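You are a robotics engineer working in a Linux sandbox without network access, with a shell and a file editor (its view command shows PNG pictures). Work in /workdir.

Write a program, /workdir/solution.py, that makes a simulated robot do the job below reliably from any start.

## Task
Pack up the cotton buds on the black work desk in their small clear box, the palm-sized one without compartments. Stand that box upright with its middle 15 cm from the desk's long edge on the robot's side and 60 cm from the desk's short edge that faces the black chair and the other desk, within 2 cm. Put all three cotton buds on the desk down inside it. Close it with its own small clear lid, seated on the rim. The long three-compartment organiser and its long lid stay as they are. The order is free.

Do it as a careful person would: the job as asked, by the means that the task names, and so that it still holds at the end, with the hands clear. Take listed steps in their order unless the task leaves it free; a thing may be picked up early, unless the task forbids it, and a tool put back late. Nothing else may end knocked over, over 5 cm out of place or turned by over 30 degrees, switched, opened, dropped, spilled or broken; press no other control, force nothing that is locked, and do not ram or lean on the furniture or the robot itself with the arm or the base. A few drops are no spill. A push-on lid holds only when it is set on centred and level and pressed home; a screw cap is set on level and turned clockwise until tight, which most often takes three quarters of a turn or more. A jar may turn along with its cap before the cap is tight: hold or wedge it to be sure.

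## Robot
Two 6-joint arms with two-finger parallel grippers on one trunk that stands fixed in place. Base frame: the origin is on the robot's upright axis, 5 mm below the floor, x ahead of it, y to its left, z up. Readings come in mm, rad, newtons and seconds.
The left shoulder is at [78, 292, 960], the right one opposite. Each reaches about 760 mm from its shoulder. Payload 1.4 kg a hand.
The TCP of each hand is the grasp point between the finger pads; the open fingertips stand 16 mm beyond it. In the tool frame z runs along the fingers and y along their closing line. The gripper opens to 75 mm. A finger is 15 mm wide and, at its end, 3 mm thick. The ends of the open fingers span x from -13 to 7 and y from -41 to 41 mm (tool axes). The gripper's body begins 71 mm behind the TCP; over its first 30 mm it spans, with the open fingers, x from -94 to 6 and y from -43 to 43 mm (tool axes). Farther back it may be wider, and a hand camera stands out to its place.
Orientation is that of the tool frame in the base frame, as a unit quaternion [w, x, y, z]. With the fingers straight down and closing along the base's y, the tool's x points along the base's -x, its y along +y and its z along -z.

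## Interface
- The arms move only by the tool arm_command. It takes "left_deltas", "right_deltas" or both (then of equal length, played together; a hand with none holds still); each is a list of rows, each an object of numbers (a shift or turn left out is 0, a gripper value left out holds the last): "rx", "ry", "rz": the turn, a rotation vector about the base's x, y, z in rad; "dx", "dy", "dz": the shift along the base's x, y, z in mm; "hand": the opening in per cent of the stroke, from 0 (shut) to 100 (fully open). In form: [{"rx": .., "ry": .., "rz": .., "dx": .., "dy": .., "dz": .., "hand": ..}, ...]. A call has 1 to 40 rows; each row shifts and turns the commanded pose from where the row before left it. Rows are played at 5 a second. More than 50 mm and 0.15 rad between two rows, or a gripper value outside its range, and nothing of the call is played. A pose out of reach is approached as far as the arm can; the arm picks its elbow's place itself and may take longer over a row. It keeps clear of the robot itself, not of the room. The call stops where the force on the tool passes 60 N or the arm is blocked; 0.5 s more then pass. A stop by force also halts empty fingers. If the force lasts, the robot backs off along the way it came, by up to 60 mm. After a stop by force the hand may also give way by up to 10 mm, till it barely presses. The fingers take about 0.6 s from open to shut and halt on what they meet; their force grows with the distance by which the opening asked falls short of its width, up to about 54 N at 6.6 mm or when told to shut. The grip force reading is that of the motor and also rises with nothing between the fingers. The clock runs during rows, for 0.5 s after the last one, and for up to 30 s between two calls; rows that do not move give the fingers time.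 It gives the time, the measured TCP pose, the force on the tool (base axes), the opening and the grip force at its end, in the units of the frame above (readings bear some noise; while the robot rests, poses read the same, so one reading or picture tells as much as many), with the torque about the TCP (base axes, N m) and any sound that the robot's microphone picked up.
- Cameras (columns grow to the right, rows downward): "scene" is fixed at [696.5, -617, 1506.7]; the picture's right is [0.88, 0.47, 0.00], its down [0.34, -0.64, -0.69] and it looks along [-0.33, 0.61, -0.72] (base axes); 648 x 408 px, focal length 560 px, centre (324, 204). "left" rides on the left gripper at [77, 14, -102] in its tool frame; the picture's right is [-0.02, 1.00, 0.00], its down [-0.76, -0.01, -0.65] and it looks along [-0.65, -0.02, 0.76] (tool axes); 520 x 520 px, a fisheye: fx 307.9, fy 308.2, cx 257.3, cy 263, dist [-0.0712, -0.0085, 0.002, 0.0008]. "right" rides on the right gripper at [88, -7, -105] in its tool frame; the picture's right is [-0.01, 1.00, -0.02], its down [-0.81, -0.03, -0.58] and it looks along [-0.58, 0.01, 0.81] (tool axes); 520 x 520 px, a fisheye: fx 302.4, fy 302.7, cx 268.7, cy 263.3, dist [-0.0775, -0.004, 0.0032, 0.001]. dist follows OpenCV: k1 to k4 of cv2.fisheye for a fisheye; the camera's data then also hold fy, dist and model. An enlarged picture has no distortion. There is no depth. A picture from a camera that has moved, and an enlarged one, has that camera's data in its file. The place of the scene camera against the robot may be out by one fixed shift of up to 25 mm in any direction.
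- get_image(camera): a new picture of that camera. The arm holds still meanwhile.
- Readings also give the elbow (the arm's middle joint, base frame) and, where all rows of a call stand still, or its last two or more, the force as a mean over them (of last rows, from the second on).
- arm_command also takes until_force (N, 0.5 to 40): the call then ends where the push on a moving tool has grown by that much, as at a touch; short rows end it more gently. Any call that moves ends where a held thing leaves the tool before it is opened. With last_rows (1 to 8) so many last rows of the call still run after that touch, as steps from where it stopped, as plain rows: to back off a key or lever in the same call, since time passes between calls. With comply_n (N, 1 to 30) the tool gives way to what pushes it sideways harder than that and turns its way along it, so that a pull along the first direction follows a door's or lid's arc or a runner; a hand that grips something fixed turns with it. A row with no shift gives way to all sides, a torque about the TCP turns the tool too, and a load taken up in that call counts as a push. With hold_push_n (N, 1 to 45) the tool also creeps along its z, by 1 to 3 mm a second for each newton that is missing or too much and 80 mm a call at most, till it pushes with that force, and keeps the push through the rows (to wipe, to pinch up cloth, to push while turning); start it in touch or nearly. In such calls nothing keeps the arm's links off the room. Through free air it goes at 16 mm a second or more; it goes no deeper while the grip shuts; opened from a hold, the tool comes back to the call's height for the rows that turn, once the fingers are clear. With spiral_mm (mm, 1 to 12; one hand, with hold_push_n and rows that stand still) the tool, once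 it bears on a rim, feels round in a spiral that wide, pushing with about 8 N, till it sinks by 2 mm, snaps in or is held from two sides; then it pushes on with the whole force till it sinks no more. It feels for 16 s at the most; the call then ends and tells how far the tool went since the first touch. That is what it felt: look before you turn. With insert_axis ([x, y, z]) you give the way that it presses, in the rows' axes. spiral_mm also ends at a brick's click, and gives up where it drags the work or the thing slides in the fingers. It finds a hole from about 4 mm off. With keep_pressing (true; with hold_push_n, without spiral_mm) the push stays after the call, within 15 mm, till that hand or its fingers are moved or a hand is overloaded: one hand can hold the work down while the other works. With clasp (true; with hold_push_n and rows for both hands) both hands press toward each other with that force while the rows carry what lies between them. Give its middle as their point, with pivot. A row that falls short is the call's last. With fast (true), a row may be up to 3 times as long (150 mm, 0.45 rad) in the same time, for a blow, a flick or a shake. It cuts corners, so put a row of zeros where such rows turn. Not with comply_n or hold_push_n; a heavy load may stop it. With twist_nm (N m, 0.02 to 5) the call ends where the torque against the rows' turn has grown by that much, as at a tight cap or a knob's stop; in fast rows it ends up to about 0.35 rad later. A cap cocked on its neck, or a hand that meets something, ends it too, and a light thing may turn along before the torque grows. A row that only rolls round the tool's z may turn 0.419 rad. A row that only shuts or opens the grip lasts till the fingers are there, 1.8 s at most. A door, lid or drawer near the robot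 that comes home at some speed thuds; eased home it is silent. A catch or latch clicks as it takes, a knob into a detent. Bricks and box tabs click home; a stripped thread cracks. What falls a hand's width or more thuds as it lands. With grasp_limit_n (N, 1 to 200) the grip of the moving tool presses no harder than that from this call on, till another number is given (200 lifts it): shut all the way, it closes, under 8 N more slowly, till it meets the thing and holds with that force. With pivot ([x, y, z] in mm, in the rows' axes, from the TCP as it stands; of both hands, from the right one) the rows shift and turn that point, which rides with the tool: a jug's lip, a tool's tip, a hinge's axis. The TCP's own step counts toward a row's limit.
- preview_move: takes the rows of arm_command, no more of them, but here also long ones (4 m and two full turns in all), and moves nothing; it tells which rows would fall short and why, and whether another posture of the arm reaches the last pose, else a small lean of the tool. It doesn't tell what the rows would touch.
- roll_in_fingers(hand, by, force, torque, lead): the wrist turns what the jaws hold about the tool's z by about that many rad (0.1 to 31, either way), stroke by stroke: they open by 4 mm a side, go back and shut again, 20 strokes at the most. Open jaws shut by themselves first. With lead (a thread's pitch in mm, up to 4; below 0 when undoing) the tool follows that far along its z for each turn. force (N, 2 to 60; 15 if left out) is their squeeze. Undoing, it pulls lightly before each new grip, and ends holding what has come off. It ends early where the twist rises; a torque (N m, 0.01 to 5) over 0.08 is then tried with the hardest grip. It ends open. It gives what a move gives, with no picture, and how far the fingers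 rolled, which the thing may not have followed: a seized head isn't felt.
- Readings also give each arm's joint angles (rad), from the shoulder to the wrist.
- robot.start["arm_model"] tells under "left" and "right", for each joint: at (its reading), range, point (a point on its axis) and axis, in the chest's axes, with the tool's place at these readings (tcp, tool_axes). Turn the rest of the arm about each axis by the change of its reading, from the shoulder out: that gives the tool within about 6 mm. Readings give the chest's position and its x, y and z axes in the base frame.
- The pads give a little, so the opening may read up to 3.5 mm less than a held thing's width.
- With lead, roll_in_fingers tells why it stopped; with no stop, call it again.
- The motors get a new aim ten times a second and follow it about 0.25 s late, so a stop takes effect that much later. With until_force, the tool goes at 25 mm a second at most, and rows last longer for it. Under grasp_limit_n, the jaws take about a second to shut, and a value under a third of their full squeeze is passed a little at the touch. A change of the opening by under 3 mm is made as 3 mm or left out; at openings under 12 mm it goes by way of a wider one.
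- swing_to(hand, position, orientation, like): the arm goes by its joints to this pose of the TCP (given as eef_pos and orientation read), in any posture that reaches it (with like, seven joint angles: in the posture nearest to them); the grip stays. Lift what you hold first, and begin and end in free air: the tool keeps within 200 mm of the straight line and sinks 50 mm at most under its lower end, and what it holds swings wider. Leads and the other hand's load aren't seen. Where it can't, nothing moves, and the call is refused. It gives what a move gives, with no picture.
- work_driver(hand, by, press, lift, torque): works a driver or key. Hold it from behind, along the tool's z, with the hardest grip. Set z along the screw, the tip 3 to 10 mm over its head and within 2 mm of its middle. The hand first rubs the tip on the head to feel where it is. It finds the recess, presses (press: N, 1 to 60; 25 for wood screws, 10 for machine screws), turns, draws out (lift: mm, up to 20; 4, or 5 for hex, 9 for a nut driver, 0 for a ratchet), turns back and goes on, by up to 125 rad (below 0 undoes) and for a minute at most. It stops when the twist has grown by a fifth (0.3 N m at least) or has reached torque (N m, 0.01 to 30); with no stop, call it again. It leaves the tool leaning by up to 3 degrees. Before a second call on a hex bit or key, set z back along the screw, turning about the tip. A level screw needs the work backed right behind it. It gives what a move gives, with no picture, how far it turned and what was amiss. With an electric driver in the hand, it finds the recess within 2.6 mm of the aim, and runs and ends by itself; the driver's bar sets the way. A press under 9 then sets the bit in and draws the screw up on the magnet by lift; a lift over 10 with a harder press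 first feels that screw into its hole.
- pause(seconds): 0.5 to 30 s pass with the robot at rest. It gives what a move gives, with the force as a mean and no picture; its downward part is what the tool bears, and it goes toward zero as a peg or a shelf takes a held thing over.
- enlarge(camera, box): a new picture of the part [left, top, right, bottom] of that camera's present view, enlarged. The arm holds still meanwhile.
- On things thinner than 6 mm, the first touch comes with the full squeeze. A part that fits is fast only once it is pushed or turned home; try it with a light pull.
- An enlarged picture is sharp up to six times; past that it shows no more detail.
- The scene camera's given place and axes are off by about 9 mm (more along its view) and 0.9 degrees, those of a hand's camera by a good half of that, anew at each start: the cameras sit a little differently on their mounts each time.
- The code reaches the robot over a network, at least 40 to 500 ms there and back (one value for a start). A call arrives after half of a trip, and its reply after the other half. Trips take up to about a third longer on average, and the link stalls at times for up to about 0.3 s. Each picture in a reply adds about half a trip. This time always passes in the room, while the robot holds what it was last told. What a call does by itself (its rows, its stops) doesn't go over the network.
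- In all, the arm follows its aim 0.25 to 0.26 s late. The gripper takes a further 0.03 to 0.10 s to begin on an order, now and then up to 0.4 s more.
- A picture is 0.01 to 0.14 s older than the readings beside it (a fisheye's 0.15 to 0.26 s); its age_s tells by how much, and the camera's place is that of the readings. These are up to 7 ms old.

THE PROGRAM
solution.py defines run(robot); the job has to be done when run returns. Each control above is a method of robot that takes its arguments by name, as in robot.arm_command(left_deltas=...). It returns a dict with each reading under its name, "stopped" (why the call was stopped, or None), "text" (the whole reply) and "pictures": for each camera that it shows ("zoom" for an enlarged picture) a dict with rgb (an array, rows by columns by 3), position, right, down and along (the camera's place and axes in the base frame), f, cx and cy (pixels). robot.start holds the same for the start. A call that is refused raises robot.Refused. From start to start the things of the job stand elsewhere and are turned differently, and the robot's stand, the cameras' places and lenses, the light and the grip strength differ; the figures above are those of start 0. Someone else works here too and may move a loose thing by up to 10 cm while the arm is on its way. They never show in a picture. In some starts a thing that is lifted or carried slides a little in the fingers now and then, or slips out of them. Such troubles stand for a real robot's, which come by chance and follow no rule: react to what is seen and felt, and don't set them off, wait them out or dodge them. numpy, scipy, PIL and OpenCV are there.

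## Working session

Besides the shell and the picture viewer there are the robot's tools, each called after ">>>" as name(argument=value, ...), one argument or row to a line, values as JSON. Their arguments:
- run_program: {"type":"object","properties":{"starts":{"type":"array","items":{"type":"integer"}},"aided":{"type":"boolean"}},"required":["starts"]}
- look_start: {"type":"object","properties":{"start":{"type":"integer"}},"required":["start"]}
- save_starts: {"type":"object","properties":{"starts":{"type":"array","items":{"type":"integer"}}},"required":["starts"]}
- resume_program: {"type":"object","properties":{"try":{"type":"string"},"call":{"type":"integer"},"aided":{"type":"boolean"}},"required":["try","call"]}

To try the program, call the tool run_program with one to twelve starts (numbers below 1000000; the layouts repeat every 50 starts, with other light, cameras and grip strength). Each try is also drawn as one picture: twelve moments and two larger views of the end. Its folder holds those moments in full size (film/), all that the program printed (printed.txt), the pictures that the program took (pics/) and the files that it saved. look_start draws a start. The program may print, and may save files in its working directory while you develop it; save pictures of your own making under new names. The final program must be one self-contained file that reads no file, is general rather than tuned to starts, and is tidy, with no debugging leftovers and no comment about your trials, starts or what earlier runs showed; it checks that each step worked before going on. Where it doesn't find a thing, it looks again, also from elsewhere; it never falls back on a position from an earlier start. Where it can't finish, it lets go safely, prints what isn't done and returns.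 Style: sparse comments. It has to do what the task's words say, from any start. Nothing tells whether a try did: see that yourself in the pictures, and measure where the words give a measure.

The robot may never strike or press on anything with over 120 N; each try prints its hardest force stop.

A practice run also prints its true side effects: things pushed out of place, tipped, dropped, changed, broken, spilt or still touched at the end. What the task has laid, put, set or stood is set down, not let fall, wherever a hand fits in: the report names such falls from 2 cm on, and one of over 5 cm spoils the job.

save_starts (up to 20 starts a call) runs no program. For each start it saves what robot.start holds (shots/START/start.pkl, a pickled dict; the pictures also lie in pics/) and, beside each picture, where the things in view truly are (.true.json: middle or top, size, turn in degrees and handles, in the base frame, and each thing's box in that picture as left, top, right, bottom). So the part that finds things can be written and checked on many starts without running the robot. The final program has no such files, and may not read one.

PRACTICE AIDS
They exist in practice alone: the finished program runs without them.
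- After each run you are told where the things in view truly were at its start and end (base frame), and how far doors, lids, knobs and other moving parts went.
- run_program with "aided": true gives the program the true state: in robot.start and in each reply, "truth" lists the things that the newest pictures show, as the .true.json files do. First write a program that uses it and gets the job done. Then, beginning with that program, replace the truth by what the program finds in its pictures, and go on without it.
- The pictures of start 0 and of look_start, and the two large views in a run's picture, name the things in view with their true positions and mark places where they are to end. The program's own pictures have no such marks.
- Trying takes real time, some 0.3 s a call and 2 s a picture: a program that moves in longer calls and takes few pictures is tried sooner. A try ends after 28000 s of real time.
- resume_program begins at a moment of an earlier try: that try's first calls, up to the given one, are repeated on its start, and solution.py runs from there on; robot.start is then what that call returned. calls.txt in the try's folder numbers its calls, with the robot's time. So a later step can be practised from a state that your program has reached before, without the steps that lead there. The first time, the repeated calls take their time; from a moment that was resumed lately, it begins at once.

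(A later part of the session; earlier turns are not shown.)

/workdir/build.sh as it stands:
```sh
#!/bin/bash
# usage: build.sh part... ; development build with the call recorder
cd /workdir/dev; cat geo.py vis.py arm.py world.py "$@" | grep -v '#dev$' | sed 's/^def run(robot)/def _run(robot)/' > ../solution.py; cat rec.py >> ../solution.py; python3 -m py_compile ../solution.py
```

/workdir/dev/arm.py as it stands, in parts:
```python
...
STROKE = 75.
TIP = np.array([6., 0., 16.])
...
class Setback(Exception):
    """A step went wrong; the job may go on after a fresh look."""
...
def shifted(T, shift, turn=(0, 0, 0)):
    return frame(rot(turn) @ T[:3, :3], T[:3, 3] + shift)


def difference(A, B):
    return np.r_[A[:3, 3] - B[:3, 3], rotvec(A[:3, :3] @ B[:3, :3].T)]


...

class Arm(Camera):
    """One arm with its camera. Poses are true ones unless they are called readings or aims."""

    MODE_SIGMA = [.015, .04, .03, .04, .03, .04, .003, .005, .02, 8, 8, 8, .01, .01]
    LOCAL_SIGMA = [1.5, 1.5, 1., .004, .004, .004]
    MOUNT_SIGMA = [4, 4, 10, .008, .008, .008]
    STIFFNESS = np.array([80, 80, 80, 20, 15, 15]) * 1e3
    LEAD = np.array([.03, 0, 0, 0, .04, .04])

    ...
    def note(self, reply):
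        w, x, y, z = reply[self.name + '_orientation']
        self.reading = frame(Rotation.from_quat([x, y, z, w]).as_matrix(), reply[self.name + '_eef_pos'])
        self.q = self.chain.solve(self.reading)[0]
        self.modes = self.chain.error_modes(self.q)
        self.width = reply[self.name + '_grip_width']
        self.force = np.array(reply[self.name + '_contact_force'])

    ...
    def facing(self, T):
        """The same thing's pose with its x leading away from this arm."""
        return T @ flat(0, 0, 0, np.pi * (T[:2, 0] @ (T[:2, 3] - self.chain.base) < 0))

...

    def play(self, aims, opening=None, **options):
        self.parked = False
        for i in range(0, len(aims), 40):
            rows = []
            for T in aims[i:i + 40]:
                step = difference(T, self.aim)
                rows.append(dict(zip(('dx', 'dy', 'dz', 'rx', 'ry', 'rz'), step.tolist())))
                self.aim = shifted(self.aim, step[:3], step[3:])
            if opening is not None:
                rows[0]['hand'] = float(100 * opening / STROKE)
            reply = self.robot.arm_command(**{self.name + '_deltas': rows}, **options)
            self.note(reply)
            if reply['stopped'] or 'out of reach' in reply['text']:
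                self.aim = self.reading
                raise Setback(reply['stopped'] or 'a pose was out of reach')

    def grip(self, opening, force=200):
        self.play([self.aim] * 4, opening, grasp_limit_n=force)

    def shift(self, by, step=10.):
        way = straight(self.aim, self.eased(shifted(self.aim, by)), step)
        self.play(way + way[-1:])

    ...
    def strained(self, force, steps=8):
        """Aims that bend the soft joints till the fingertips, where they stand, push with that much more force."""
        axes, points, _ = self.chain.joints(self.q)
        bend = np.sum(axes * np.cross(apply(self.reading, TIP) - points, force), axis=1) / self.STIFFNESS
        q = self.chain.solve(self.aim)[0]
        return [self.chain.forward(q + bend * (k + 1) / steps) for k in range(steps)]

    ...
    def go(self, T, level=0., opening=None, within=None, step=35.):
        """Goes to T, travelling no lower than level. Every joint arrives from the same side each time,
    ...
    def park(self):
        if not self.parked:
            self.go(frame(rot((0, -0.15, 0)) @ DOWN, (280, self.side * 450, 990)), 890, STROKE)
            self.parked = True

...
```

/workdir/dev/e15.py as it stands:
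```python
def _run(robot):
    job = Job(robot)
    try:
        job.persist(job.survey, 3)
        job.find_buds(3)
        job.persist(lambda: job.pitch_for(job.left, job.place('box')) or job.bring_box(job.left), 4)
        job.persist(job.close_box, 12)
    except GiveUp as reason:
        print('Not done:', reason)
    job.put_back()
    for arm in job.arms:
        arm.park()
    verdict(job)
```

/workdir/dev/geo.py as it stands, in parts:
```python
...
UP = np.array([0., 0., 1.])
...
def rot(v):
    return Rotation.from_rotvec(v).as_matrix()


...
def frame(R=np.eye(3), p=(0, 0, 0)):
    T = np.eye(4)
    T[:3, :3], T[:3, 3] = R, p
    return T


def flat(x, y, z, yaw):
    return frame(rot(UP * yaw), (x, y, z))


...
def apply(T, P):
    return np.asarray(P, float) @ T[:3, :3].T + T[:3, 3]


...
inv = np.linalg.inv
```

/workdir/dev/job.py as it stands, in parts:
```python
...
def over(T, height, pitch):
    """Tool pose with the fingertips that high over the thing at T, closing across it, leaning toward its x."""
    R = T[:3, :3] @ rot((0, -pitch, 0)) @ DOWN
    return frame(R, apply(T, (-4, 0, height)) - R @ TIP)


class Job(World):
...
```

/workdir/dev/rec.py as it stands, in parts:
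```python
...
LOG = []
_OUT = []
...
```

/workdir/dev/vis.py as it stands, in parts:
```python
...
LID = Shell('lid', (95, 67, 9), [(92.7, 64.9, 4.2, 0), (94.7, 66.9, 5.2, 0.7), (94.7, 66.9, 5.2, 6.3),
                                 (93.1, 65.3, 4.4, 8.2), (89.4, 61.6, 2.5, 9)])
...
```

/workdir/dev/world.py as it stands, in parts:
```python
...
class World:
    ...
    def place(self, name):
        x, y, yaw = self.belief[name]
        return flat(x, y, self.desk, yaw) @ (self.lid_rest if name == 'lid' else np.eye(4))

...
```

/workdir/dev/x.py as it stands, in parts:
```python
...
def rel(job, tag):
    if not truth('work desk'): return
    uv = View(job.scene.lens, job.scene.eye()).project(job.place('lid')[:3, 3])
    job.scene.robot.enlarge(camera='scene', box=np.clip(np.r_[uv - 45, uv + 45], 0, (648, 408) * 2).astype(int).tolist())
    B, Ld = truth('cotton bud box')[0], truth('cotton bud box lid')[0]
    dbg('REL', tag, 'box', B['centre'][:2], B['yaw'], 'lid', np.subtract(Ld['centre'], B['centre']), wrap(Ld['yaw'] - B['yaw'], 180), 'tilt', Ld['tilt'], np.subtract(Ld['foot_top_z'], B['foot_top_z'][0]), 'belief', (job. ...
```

>>> resume_program(
  try="025_start4",
  call=128,
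  aided=true,
)

```text
start 4: the program ran to its end; ended at 361 s after 9 calls; force stops 0; side effects: bud box lid is still touched; picture: runs/026_start4/film.png
truly, at the start (base frame, mm): cotton bud box middle [416.0, -318.0, 758.0], turned -1.0 degrees; work desk top [682.0, 13.0, 748.0], turned -94.0 degrees; cotton bud middle [376.0, 94.0, 750.0], turned 142.0 degrees; cotton bud middle [397.0, -155.0, 750.0], turned -81.0 degrees; cotton bud middle [591.0, 96.0, 750.0], turned 161.0 degrees; cotton bud box lid middle [589.0, -108.0, 752.0], turned 150.0 degrees; nail sticker sheet middle [668.0, -352.0, 748.0], its own corners [[643.0, -396.0, 748.0], [704.0, -388.0, 748.0], [694.0, -307.0, 748.0], [632.0, -315.0, 748.0]], 100% lying open
truly, at the end (base frame, mm): cotton bud box middle [489.0, -24.0, 758.0], turned -50.0 degrees; work desk top [682.0, 13.0, 748.0], turned -94.0 degrees; cotton bud middle [376.0, 94.0, 750.0], turned 142.0 degrees; cotton bud middle [397.0, -155.0, 750.0], turned -81.0 degrees; cotton bud middle [591.0, 96.0, 750.0], turned 161.0 degrees; cotton bud box lid middle [489.0, -24.0, 767.0], turned 130.0 degrees; pink bead pouch middle [757.0, -68.0, 751.0]; silver stud pouch middle [758.0, -144.0, 751.0]; empty film wrapper middle [775.0, -204.0, 750.0], its own corners [[739.0, -188.0, 753.0], [737.0, -209.0, 748.0], [811.0, -220.0, 753.0], [815.0, -198.0, 749.0]], 87% lying open; clear box lid middle [831.0, 86.0, 754.0], turned -94.0 degrees; practice tile middle [638.0, 315.0, 753.0], turned -51.0 degrees; nail sticker sheet middle [668.0, -352.0, 748.0], its own corners [[643.0, -396.0, 748.0], [704.0, -388.0, 748.0], [694.0, -307.0, 748.0], [632.0, -315.0, 748.0]], 100% lying open; black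 bead pouch middle [761.0, -294.0, 755.0]; pearl bead pouch middle [804.0, -270.0, 751.0]; sixty second key middle [671.0, 469.0, 838.0], slid to -0.0 (shut 0.0, open 2.0); thirty second key middle [676.0, 553.0, 838.0], slid to -0.0 (shut 0.0, open 2.0)
truly, parts that move: sixty second key slides from 0 (shut) to 2 (open) mm: -0 at the start, -0 to -0 on the way, -0 at the end; thirty second key slides from 0 (shut) to 2 (open) mm: -0 at the start, -0 to -0 on the way, -0 at the end
start [ 3.17 -0.27  2.6 ] 17.222058737967075 [ 0.03 -0.23 -0.97]
[-0.92  0.22 -1.88] F [-3.53  0.26 11.3 ] cmd [-0.    6.19  3.12  0.02  0.37  0.01] act [-0.4  0.7 -0.5  0.5 -0.9 -0.3]
[131] REL P box [490.0, -24.0] -50.0 lid [-1.  0. 11.] 0.0 tilt 2 [15. 27.] belief [-0.  2.]
[-2.04  0.56 -4.87] F [-1.36 -0.07 22.3 ] cmd [-0.   12.36  6.23 -0.05  0.87  0.04] act [-0.5  1.4 -0.9  0.7 -1.4 -0.7]
[133] REL P box [490.0, -24.0] -50.0 lid [-1.  0. 10.] 0.0 tilt 1 [15. 25.] belief [-0.  2.]
[ -6.63   0.76 -13.34] F [-2.21 -0.83 28.8 ] cmd [-0.01 18.52  9.3  -0.21  1.4   0.09] act [-0.5  3.3 -1.   1.4 -1.7 -0.7]
[135] REL P box [490.0, -24.0] -50.0 lid [-1.  0.  9.] 0.0 tilt 0 [15. 24.] belief [-0.  2.]
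[ -7.84   1.52 -14.62] F [-3.53  0.26 37.8 ] cmd [-0.01 24.62 12.3  -0.66  1.99  0.21] act [-0.7  4.  -1.9  2.1 -2.3 -0.9]
[137] REL P box [489.0, -24.0] -50.0 lid [0. 0. 9.] 0.0 tilt 0 [15. 24.] belief [-0.  2.]
```

```bash
cd /workdir && python3 - <<'EOF'
p='dev/arm.py'; s=open(p).read()
a=s.index('    def play(self'); b=s.index('    def grip(self')
s=s[:a]+'''    def rows(self, aims):
        self.parked = False
        for T in aims:
            step = difference(T, self.aim)
            self.aim = shifted(self.aim, step[:3], step[3:])
            yield dict(zip(('dx', 'dy', 'dz', 'rx', 'ry', 'rz'), step.tolist()))

    def play(self, aims, opening=None, **options):
        for i in range(0, len(aims), 40):
            rows = list(self.rows(aims[i:i + 40]))
            if opening is not None:
                rows[0]['hand'] = float(100 * opening / STROKE)
            command(self.robot, {self: rows}, **options)

'''+s[b:]
s=s.replace('''class Arm(Camera):''','''def command(robot, rows, **options):
    """Plays the rows of one arm or of both."""
    reply = robot.arm_command(**{arm.name + '_deltas': rows[arm] for arm in rows}, **options)
    trouble = reply['stopped'] or 'out of reach' in reply['text'] and 'a pose was out of reach'
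    for arm in rows:
        arm.note(reply)
        if trouble:
            arm.aim = arm.reading
    if trouble:
        raise Setback(trouble)


class Arm(Camera):''')
open(p,'w').write(s)
EOF
cat > dev/e17.py <<'EOF'
class Done(BaseException): pass
_n0 = Job.nudge_lid
def nudge_lid(self, side):
    if len(LOG) < 106: return _n0(self, side)
    lid = self.place('lid')
    span = LID.size[:2] @ abs(side @ lid[:3, :2]) / 2 + 15
    pusher, stop = self.arms if side[1] > 0 else self.arms[::-1]
    hands = (stop, -side, 7, 0.6), (pusher, side, 14, 0.08)
    pusher.park()
    for arm, out, height, lean in hands:
        P = np.r_[lid[:2, 3], self.desk + height] + span * out
        across = arm.facing(flat(*P, np.arctan2(out[0], -out[1])))
        turns = [rot(lean * np.cross(UP, out)) @ over(across, 0, pitch)[:3, :3] for pitch in np.arange(0.1, 0.65, 0.1)]
        poses = [frame(R, P - R @ TIP) for R in turns]
        arm.go(next(filter(arm.reaches, poses), poses[-1]), self.desk + 75, 0, within=2.5)
    B = inv(flat(*lid[:2, 3], self.desk, np.arctan2(-side[1], -side[0])))
    def rep(tag):
        rel(self, tag); print(_OUT[-1][10:].split('belief')[0], *[apply(B @ a.pose, TIP).round() for a in (pusher, stop)], *[(B[:3, :3] @ a.force).round() for a in (pusher, stop)])
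    pusher.shift(-30 * side, 3)
    rep('0')
    for k in range(5):
        ways = {pusher: pusher.strained(-3 * side), stop: stop.strained(3 * side)}
        command(pusher.robot, {a: list(a.rows(w + w[-1:] * 2)) for a, w in ways.items()})
        rep(str(3 * k + 3))
    raise Done
Job.nudge_lid = nudge_lid
_run0 = _run
def _run(robot):
    try: _run0(robot)
    except Done: pass
EOF
echo "025_start5 106" > resume.txt; ./build.sh x.py job.py e15.py e17.py
```

```text
(no output)
```

>>> resume_program(
  try="025_start5",
  call=106,
  aided=true,
)

```text
start 5: the program ran to its end; ended at 331 s after 16 calls; force stops 0; side effects: bud box is still touched; bud box lid is still touched; picture: runs/027_start5/film.png
truly, at the start (base frame, mm): cotton bud box middle [387.0, -257.0, 765.0], turned -1.0 degrees; work desk top [664.0, 75.0, 755.0], turned -85.0 degrees; cotton bud middle [527.0, 183.0, 757.0], turned -90.0 degrees; cotton bud middle [400.0, -117.0, 757.0], turned -134.0 degrees; cotton bud middle [407.0, 248.0, 757.0], turned -117.0 degrees; cotton bud box lid middle [603.0, -135.0, 760.0], turned 61.0 degrees; nail sticker sheet middle [704.0, -288.0, 756.0], its own corners [[685.0, -336.0, 755.0], [745.0, -319.0, 755.0], [723.0, -240.0, 755.0], [663.0, -257.0, 755.0]], 100% lying open
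truly, at the end (base frame, mm): cotton bud box middle [503.0, -33.0, 770.0], turned -41.0 degrees; work desk top [664.0, 75.0, 755.0], turned -85.0 degrees; cotton bud middle [527.0, 183.0, 757.0], turned -90.0 degrees; cotton bud middle [400.0, -117.0, 757.0], turned -134.0 degrees; cotton bud middle [407.0, 248.0, 757.0], turned -117.0 degrees; cotton bud box lid middle [502.0, -33.0, 782.0], turned -41.0 degrees; silver stud pouch middle [762.0, -69.0, 758.0]; pink bead pouch middle [750.0, 5.0, 758.0]; empty film wrapper middle [788.0, -126.0, 757.0], its own corners [[749.0, -116.0, 760.0], [751.0, -137.0, 755.0], [826.0, -137.0, 760.0], [826.0, -114.0, 756.0]], 87% lying open; black bead pouch middle [787.0, -217.0, 762.0]; pearl bead pouch middle [826.0, -187.0, 758.0]; clear box lid middle [810.0, 162.0, 761.0], turned -89.0 degrees; beige cloth middle [758.0, -427.0, 761.0], its own corners [[837.0, -339.0, 763.0], [831.0, -354.0, 766.0], [832.0, -378.0, 770.0], [833.0, -339.0, 759.0]], 26% lying open; practice tile middle [615.0, 407.0, 760.0], turned -12.0 degrees
truly, parts that move: sixty second key slides from 0 (shut) to 2 (open) mm: -0 at the start, -0 to -0 on the way, -0 at the end; thirty second key slides from 0 (shut) to 2 (open) mm: -0 at the start, -0 to -0 on the way, -0 at the end
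0 box [501.0, -33.0] -41.0 lid [-1.  2. 12.] 0.0 tilt 3 [15. 29.]  [-38.   2.  11.] [63. -1.  8.] [-12.  -1.   1.] [-1.  0.  2.]
3 box [502.0, -34.0] -41.0 lid [-2.  2. 12.] 0.0 tilt 3 [16. 29.]  [-36.   1.  12.] [61.  0.  4.] [-2. -0.  1.] [ 1. -1.  2.]
6 box [502.0, -34.0] -41.0 lid [-2.  2. 12.] 0.0 tilt 2 [17. 29.]  [-35.  -0.  13.] [59.  1.  4.] [-4. -1.  1.] [7. 1. 2.]
9 box [502.0, -33.0] -41.0 lid [-2.  1. 12.] 0.0 tilt 2 [17. 29.]  [-35.  -0.  14.] [57.  0.  4.] [-2.  1.  0.] [7. 1. 2.]
12 box [502.0, -33.0] -41.0 lid [-1.  1. 12.] 0.0 tilt 1 [19. 29.]  [-34.  -1.  16.] [56.  0.  3.] [-3.  1.  0.] [ 6. -5.  2.]
15 box [503.0, -33.0] -41.0 lid [-1.  0. 12.] 0.0 tilt 3 [20. 35.]  [-31.  -1.  22.] [55.  1.  4.] [-9.  0.  2.] [14.  0.  3.]
```

```bash
cd /workdir && ls && wc -l dev/*.py && cat dev/job.py
```

```text
__pycache__
args.txt
build.sh
dev
pics
resume.txt
runs
shots
solution.py
start0
tmp
   376 dev/arm.py
    72 dev/base.py
    19 dev/ds.py
    44 dev/e10.py
    64 dev/e11.py
    14 dev/e12.py
    10 dev/e13.py
    54 dev/e14.py
    13 dev/e15.py
    20 dev/e16.py
    30 dev/e17.py
    29 dev/e2.py
    32 dev/e3.py
    30 dev/e4.py
    57 dev/e5.py
    44 dev/e6.py
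    17 dev/e7.py
    47 dev/e8.py
    31 dev/e9.py
    53 dev/geo.py
   376 dev/job.py
    44 dev/rec.py
   375 dev/vis.py
   239 dev/world.py
    30 dev/x.py
  2120 total
from world import *  #dev


SLOTS = (10., -10., 0.)


def over(T, height, pitch):
    """Tool pose with the fingertips that high over the thing at T, closing across it, leaning toward its x."""
    R = T[:3, :3] @ rot((0, -pitch, 0)) @ DOWN
    return frame(R, apply(T, (-4, 0, height)) - R @ TIP)


class Job(World):
    def __init__(self, robot):
        super().__init__(robot)
        self.held = self.lost_at = self.worker = None
        self.studied, self.nudged, self.presses, self.misses = [], [], 0, 0

    def persist(self, step, tries):
        """Repeats the step till it reports its aim as reached."""
        trouble = 'it took too many tries'
        for _ in range(tries):
            try:
                self.put_back()
                if step():
                    return
            except Setback as setback:
                trouble = setback
                dbg('SETBACK', setback)
        raise GiveUp(trouble)

    def survey(self):
        for arm in self.arms:
            for turn in (0, 0.3, -0.3):
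                arm.go(frame(rot(UP * turn) @ rot((0, -1.1, 0)) @ DOWN, (480, arm.side * 330, 1100)), 950)
                if arm.calibrate():
                    break
            arm.park()
        self.find(BOX)
        self.acquaint(self.nearest(self.place('box')[:3, 3]))
        self.measure_desk()
        self.find(LID)
        return True

    def acquaint(self, arm):
        if arm not in self.studied:
            if not self.study(arm, BOX):
                self.find(BOX)
                raise Setback('the box was moved')
            self.studied.append(arm)

    def spots(self):
        corner = self.place('corner')
        return [corner @ flat(x, y, 0, -np.pi / 4) for x in range(70, 215, 20) for y in range(200, 900, 20)]

    def pitch_for(self, arm, *places, pitches=(0.1, 0.2, 0.3)):
        """The least lean with which the arm can hold a box or lid at all the places, or None."""
        return next((p for p in pitches if all(arm.reaches(over(arm.facing(T), 30, p)) for T in places)), None)

    def crowding(self, shell, start, end):
        """Cost of the other things' nearness to the shell's straight way and to its end."""
        other = LID if shell is BOX else BOX
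        points = np.vstack([apply(self.place(other.name), other.footprint)]
                           + [apply(T, np.linspace(*BUD_ENDS, 5)) for T in self.buds])
        gaps = np.array([shell.gap(T, points) for T in straight(start, end, 15)])
        return 15 * max(0, 45 - gaps[-1]) + 8 * np.maximum(0, 12 - gaps).sum()

    def drag(self, P, to):
        """Slides the thing whose top is at P till that point is over to, pressing with the shut fingertips."""
        to = np.r_[to[:2], P[2]]
        for tilt, roll, arm in product(np.arange(0.1, 0.75, 0.1), ROLLS, self.arms):
            R = arm.leaning(P, tilt, roll)
            start, end = (frame(R, Q - R @ TIP) for Q in (P, to))
            if arm.reaches(start) and arm.reaches(end):
                break
        else:
            raise GiveUp('a thing lies out of reach')
        dbg('DRAG', arm.name, tilt, roll, P[:2], to[:2])
        self.move(arm, shifted(start, 10 * UP), 0, within=2)
        arm.shift(-24 * UP, 3)
        end = arm.as_read(end)
        arm.play(straight(arm.aim, shifted(end, -14 * UP), 8))
        for _ in range(3):
            dbg('   miss', (end - arm.reading)[:3, 3], arm.force)
            arm.shift((end - arm.reading)[:3, 3] * (1, 1, 0), 4)
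        arm.shift((arm.reading - arm.aim)[:3, 3] * (1, 1, 0), 6)
        arm.lift(25)
        show()

    def fetch(self, shell, arm):
        """Drags the shell to a free place where the arm can grasp it."""
        T = self.place(shell.name)
        ends = [flat(*S[:3, 3], yaw_of(T)) for S in self.spots() if 330 < arm.distance(S[:3, 3]) < 480]
        end = min(ends, key=lambda S: np.linalg.norm(S - T) + self.crowding(shell, T, S))
        hold = unit(end[:3, 3] - T[:3, 3]) * 18 + 9 * UP if shell is LID else FLOOR * UP
        self.drag(T[:3, 3] + hold, end[:3, 3] + hold)
        self.assume(shell, end)

    def close_on(self, arm, force, opening):
        self.held = arm, arm.pose, opening
        arm.grip(0, force)

    def let_go(self, arm, opening):
        arm.grip(opening)
        self.held = None
        arm.lift(35)

    def put_back(self):
        """Sets what a hand may still hold down where it was taken up."""
        if self.held:
            arm, origin, opening = self.held
            arm.go(shifted(origin, 6 * UP), origin[2, 3] + 40)
            arm.shift(-8 * UP, 2)
            self.let_go(arm, opening)

    def take(self, shell, arm, pitch):
        """Grasps the shell across its width and returns its pose in the tool's frame."""
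        def level():
            T = arm.facing(self.place(shell.name))
            return flat(*T[:3, 3], yaw_of(T))
        self.move(arm, over(level(), 45, pitch), STROKE)
        if not self.sight(arm, shell):
            raise Setback(f'the {shell.name} was moved')
        T = level()
        arm.go(over(T, shell.size[2] + 6, pitch), within=1.2)
        arm.shift(-(shell.size[2] + 8) * UP, 2)
        self.close_on(arm, 12, STROKE)
        dbg('TAKE', shell.name, arm.name, pitch, arm.width, untwist(inv(T) @ arm.pose)[:3], arm.force)
        if abs(arm.width - shell.size[1] + 1) > 3:
            self.let_go(arm, STROKE)
            raise Setback(f'the fingers missed the {shell.name}')
        return inv(arm.pose) @ T

    def bring_box(self, user):
        """Carries the box to a free place near the goal at which that arm can work."""
        self.locate(BOX)
        T = self.place('box')
        arm = self.nearest(T[:3, 3])
        if not self.pitch_for(arm, T):
            self.fetch(BOX, arm)
        else:
            spots = sorted(self.spots(), key=lambda S: np.linalg.norm(S[:3, 3] - self.goal) + self.crowding(BOX, S, S))
            spots = islice((S for S in spots if self.pitch_for(arm, S) and self.pitch_for(user, S)), 25)
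            end = min(spots, key=lambda S: np.linalg.norm(S[:3, 3] - self.goal) + self.crowding(BOX, T, S)
                      + 400 * max(self.pitch_for(a, S) or 0.5 for a in self.arms))
            dbg('BRING', arm.name, user.name, T[:2, 3], end[:2, 3])
            grasp = self.take(BOX, arm, self.pitch_for(arm, T, end))
            tool = shifted(arm.facing(end), 6 * UP) @ inv(grasp)
            try:
                arm.lift(12)
                arm.go(tool, step=20)
                arm.shift(-14 * UP, 2)
            finally:
                self.assume(BOX, arm.pose @ grasp)
            self.let_go(arm, STROKE)
        show()
        self.locate(BOX)

    def bud_grasp(self, arm, bud):
        """The bud's pose as the fingers will take it and their pitch, as upright as the reach allows, or None."""
        options = product(np.arange(0.15, 0.7, 0.1), (0, .15, -.15, .3, -.3), (0, .2, -.2), (0, np.pi))
        for pitch, side, slack, end in sorted(options, key=lambda o: o[0] + 2 * abs(o[1]) + 2 * abs(o[2])):
            T = arm.facing(bud) @ flat(0, 0, 0, end + slack) @ frame(rot((side, 0, 0)))
            if arm.reaches(over(T, 15, pitch)) and arm.reaches(over(arm.facing(self.place('box')), 30, pitch)):
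                return T, pitch
        return None

    def pick_bud(self, arm, bud):
        """Grasps and lifts the bud; returns its pose in the tool's frame."""
        plan = self.bud_grasp(arm, bud)
        if plan is None or self.misses % 2 and arm.distance(bud[:3, 3]) > 560:
            P, inward = bud[:3, 3] - 2 * UP, arm.near_side(bud) * bud[:3, 1]
            self.misses = 0
            self.drag(P - 14 * inward, P + 60 * inward)
            raise Setback('a bud lay out of reach')
        T, pitch = plan
        self.misses += 1
        opening = 13 if BOX.gap(self.place('box'), [bud[:3, 3]]) < 22 else 22
        dbg('PICK', arm.name, pitch, np.degrees(untwist(inv(arm.facing(bud)) @ T)[3:]))
        self.move(arm, shifted(over(T, -2, pitch), 35 * UP), opening)
        seen = self.sight_bud(arm, bud, 20)
        if seen is not None:
            if abs(seen[:2, 0] @ bud[:2, 0]) < 0.99:
                raise Setback('a bud was moved')
            T = frame(T[:3, :3], seen[:3, 3])
        self.move(arm, shifted(over(T, -2, pitch), 8 * UP), within=1.5)
        arm.shift(-(12 + 12 * pitch + 20 * abs(T[2, 1])) * UP, 2)
        dbg('   down', untwist(inv(over(T, -2, pitch)) @ arm.pose)[:3], arm.force)
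        self.close_on(arm, 8, opening)
        arm.lift(22)
        dbg('   width', arm.width); show('cotton bud')
        return self.centre_bud(arm, inv(over(np.eye(4), -2, pitch)))

    def centre_bud(self, arm, grasp):
        """Corrects the grasp by where the held bud's near end is seen."""
        T = arm.pose @ grasp
        end = find_bud_end(arm.look(apply(T, [(-50, 0, 0), (-10, 0, 0)]), 10), T)
        dbg('   end', end)
        if end is None:
            raise Setback('the bud is not in the fingers')
        return grasp @ flat(end + BUD_LENGTH / 2 + 0.7, 0, 0, 0)

    def approach_box(self, arm, grasp, ahead, aside, height):
        """Brings the held thing beside the box and returns the box's pose as seen from there."""
        box = arm.facing(self.place('box'))
        arm.go(box @ flat(ahead, aside * arm.near_side(box), height, 0) @ inv(grasp))
        if not self.sight(arm, BOX):
            raise Setback('the box was moved')
        return arm.facing(self.place('box'))

    def lay_bud(self, arm, grasp):
        taken = apply(inv(arm.facing(self.place('box'))), np.reshape([T[:3, 3] for T in self.packed], (-1, 3)))[:, 1]
        slot = max(SLOTS, key=lambda y: abs(taken - y).min(initial=99))
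        T = self.approach_box(arm, grasp, 0, 55, 22) @ flat(-1.5, slot, 26, 0)
        grasp = self.centre_bud(arm, grasp)
        arm.go(T @ inv(grasp), arm.pose[2, 3] + 26, within=1.2)
        arm.shift(-24 * UP, 3)
        dbg('   in', untwist(inv(T) @ arm.pose @ grasp)[:3], arm.force)
        self.let_go(arm, 13)

    def fill_box(self):
        """Puts one more bud in; true once all three are seen to lie in the box."""
        sticking_out = self.count_packed(self.worker)
        if len(self.packed) == 3:
            return True
        if not sticking_out and len(self.buds) < 3 - len(self.packed):
            self.find_buds(3 - len(self.packed), self.lost_at)
        buds = sticking_out or self.buds
        if not buds:
            raise GiveUp('a bud was not found')
        box = self.place('box')
        pairs = [(arm, k) for k, bud in enumerate(buds) for arm in self.arms
                 if arm.distance(bud[:3, 3]) < 500 or arm is self.nearest(bud[:3, 3])]
        arm, k = min(pairs, key=lambda p: p[0].distance(buds[p[1]][:3, 3]) + 999 * (not self.pitch_for(p[0], box)))
        if not self.pitch_for(arm, box):
            self.worker = None
            self.bring_box(arm)
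            return False
        self.acquaint(arm)
        bud = buds.pop(k)
        self.worker, self.lost_at = arm, bud[:3, 3]
        if not sticking_out:
            bud = self.inspect_bud(arm, bud)
        grasp = self.pick_bud(arm, bud)
        self.misses = 0
        try:
            self.lay_bud(arm, grasp)
        finally:
            self.lost_at = arm.pose[:3, 3]
        return False

    def inspect_bud(self, arm, bud):
        for roll in ROLLS:
            if self.peer(bud[:3, 3], 220, roll, arm) and (seen := self.sight_bud(arm, bud, 35)) is not None:
                return seen
        raise Setback('a bud was moved')

    def centre_lid(self, arm, grasp):
        """Corrects the grasp by how the lid is seen to sit between the fingers."""
        view, spread = arm.look(apply(grasp, LID.points), 12, arm.eye_mount), (6, 1, 5, .01, .06, .01)
        starts = [fit_shell(view, LID, grasp @ flat(x, 0, -2, 0), spread)[0] for x in (-7, 0, 7)]
        seen, _, score = max((fit_shell(view, LID, T, spread) for T in starts), key=lambda fit: fit[2])
        dbg('HELD', score, untwist(inv(grasp) @ seen) * (1, 1, 1, 57, 57, 57))
        if score < 0.3 or arm.width < LID.size[1] - 5:
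            raise Setback('the lid is not in the fingers')
        return seen

    def set_lid_on(self, arm, grasp):
        """Lays the held lid on the rim, a little toward the arm, so that two sides of its skirt drop past the walls."""
        arm.lift(self.desk + 26 - (arm.pose @ grasp)[2, 3])
        box = self.approach_box(arm, grasp, 15, 84, 30)
        grasp = self.centre_lid(arm, grasp)
        self.low_sides = [-np.sign(box[0, k]) * box[:3, k] for k in (1, 0)]
        arm.go(shifted(box, 24 * UP + 3 * sum(self.low_sides)) @ inv(grasp), arm.pose[2, 3] + 16, within=1.2)
        arm.shift(-5 * UP, 2)
        self.assume(LID, arm.pose @ grasp)
        dbg('ON', untwist(inv(box) @ arm.pose @ grasp) * (1, 1, 1, 57, 57, 57), arm.force); rel(self, 'ON')

    def nudge_lid(self, side):
        """Pushes the lid from that side till its skirt bears on the wall, which centres it.
        The other hand's fingertips reach in under the lid and stop the box."""
        lid = self.place('lid')
        span = LID.size[:2] @ abs(side @ lid[:3, :2]) / 2 + 13
        pusher, stop = self.arms if side[1] > 0 else self.arms[::-1]
        hands = (stop, -side, 1, 0.6), (pusher, side, 10, 0.25)
        pusher.park()
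        for arm, out, height, lean in hands:
            P = np.r_[lid[:2, 3], self.desk + height] + span * out
            across = arm.facing(flat(*P, np.arctan2(out[0], -out[1])))
            turns = [rot(lean * np.cross(UP, out)) @ over(across, 0, pitch)[:3, :3] for pitch in np.arange(0.1, 0.65, 0.1)]
            poses = [frame(R, P - R @ TIP) for R in turns]
            dbg('   hand', arm.name, [int(arm.reaches(T)) for T in poses])
            arm.go(next(filter(arm.reaches, poses), poses[-1]), self.desk + 75, 0, within=2.5)
        pusher.shift(-34 * side, 3)
        dbg('   push', pusher.force, (pusher.aim - pusher.reading)[:3, 3]); rel(self, 'PUSHED')
        for arm, out, _, _ in hands[::-1]:
            arm.shift(22 * out + 8 * UP, 5)
            arm.shift(40 * UP)
        self.assume(LID, shifted(lid, -14 * side))
        self.nudged.append(side)
        rel(self, 'NUDGE')

    def press_lid(self, arm):
        lid = arm.facing(self.place('lid'))
        T = flat(*lid[:2, 3], self.desk, yaw_of(lid))
        self.move(arm, over(T, 38, self.pitch_for(arm, T) or 0.5), 30, within=2)
        arm.shift(-(75 + 20 * min(self.presses, 1)) * UP, 4)
        dbg('PRESS', untwist(inv(T) @ arm.pose)[:3], arm.force)
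        self.presses, self.nudged = self.presses + 1, []
        arm.lift(25)
        rel(self, 'PRESSED')

    def lay_lid(self, arm):
        """Takes the lid from where it lies and centres it on the box."""
        pitch = self.pitch_for(arm, self.place('lid'), self.place('box'))
        if not pitch:
            return self.fetch(LID, arm)
        grasp = self.take(LID, arm, pitch)
        self.lid_lifted, self.presses, self.nudged = True, 0, []
        self.set_lid_on(arm, grasp)
        self.let_go(arm, STROKE)
        rel(self, 'FREE')
        for side in self.low_sides:
            self.nudge_lid(side)

    def close_box(self):
        """Takes the next step toward a closed box; true once the lid is pressed home and seen to be seated."""
        self.locate(LID)
        arm = self.nearest(self.place('lid')[:3, 3])
        if self.lid_rest[2, 3] < SEATED - 3:
            self.locate(BOX)
            if not self.pitch_for(arm, self.place('box')):
                self.bring_box(arm)
            elif self.lid_rest[2, 3]:
                self.fetch(LID, arm)
            else:
                self.acquaint(arm)
                self.lay_lid(arm)
            return False
        gap, low_sides = self.lie_of_lid()
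        if gap < 2.8 and self.presses:
            return True
        loose = [side for side in low_sides if all(side @ done < 0.7 for done in self.nudged)]
        if self.presses >= 3 or gap > 2.8 and not low_sides:
            self.assume(BOX, self.place('lid'), 5)
            self.lay_lid(arm)
        elif loose:
            self.nudge_lid(loose[0])
        else:
            self.press_lid(arm)
        return False

    def place_box(self):
        self.locate(LID)
        P = self.place('lid')[:3, 3]
        dbg('GOAL', P - self.goal, err(self, None))
        if np.linalg.norm((P - self.goal)[:2]) < 7:
            return True
        self.drag(P + LID.size[2] * UP, self.goal)
        self.assume(LID, frame(self.place('lid')[:3, :3], self.goal))
        return False


def run(robot):
    job = Job(robot)
    try:
        job.persist(job.survey, 3)
        job.persist(job.fill_box, 12)
        job.persist(job.close_box, 12)
        job.persist(job.place_box, 5)
    except GiveUp as reason:
        print('Not done:', reason)
    job.put_back()
    for arm in job.arms:
        arm.park()
    verdict(job)  #dbg
```

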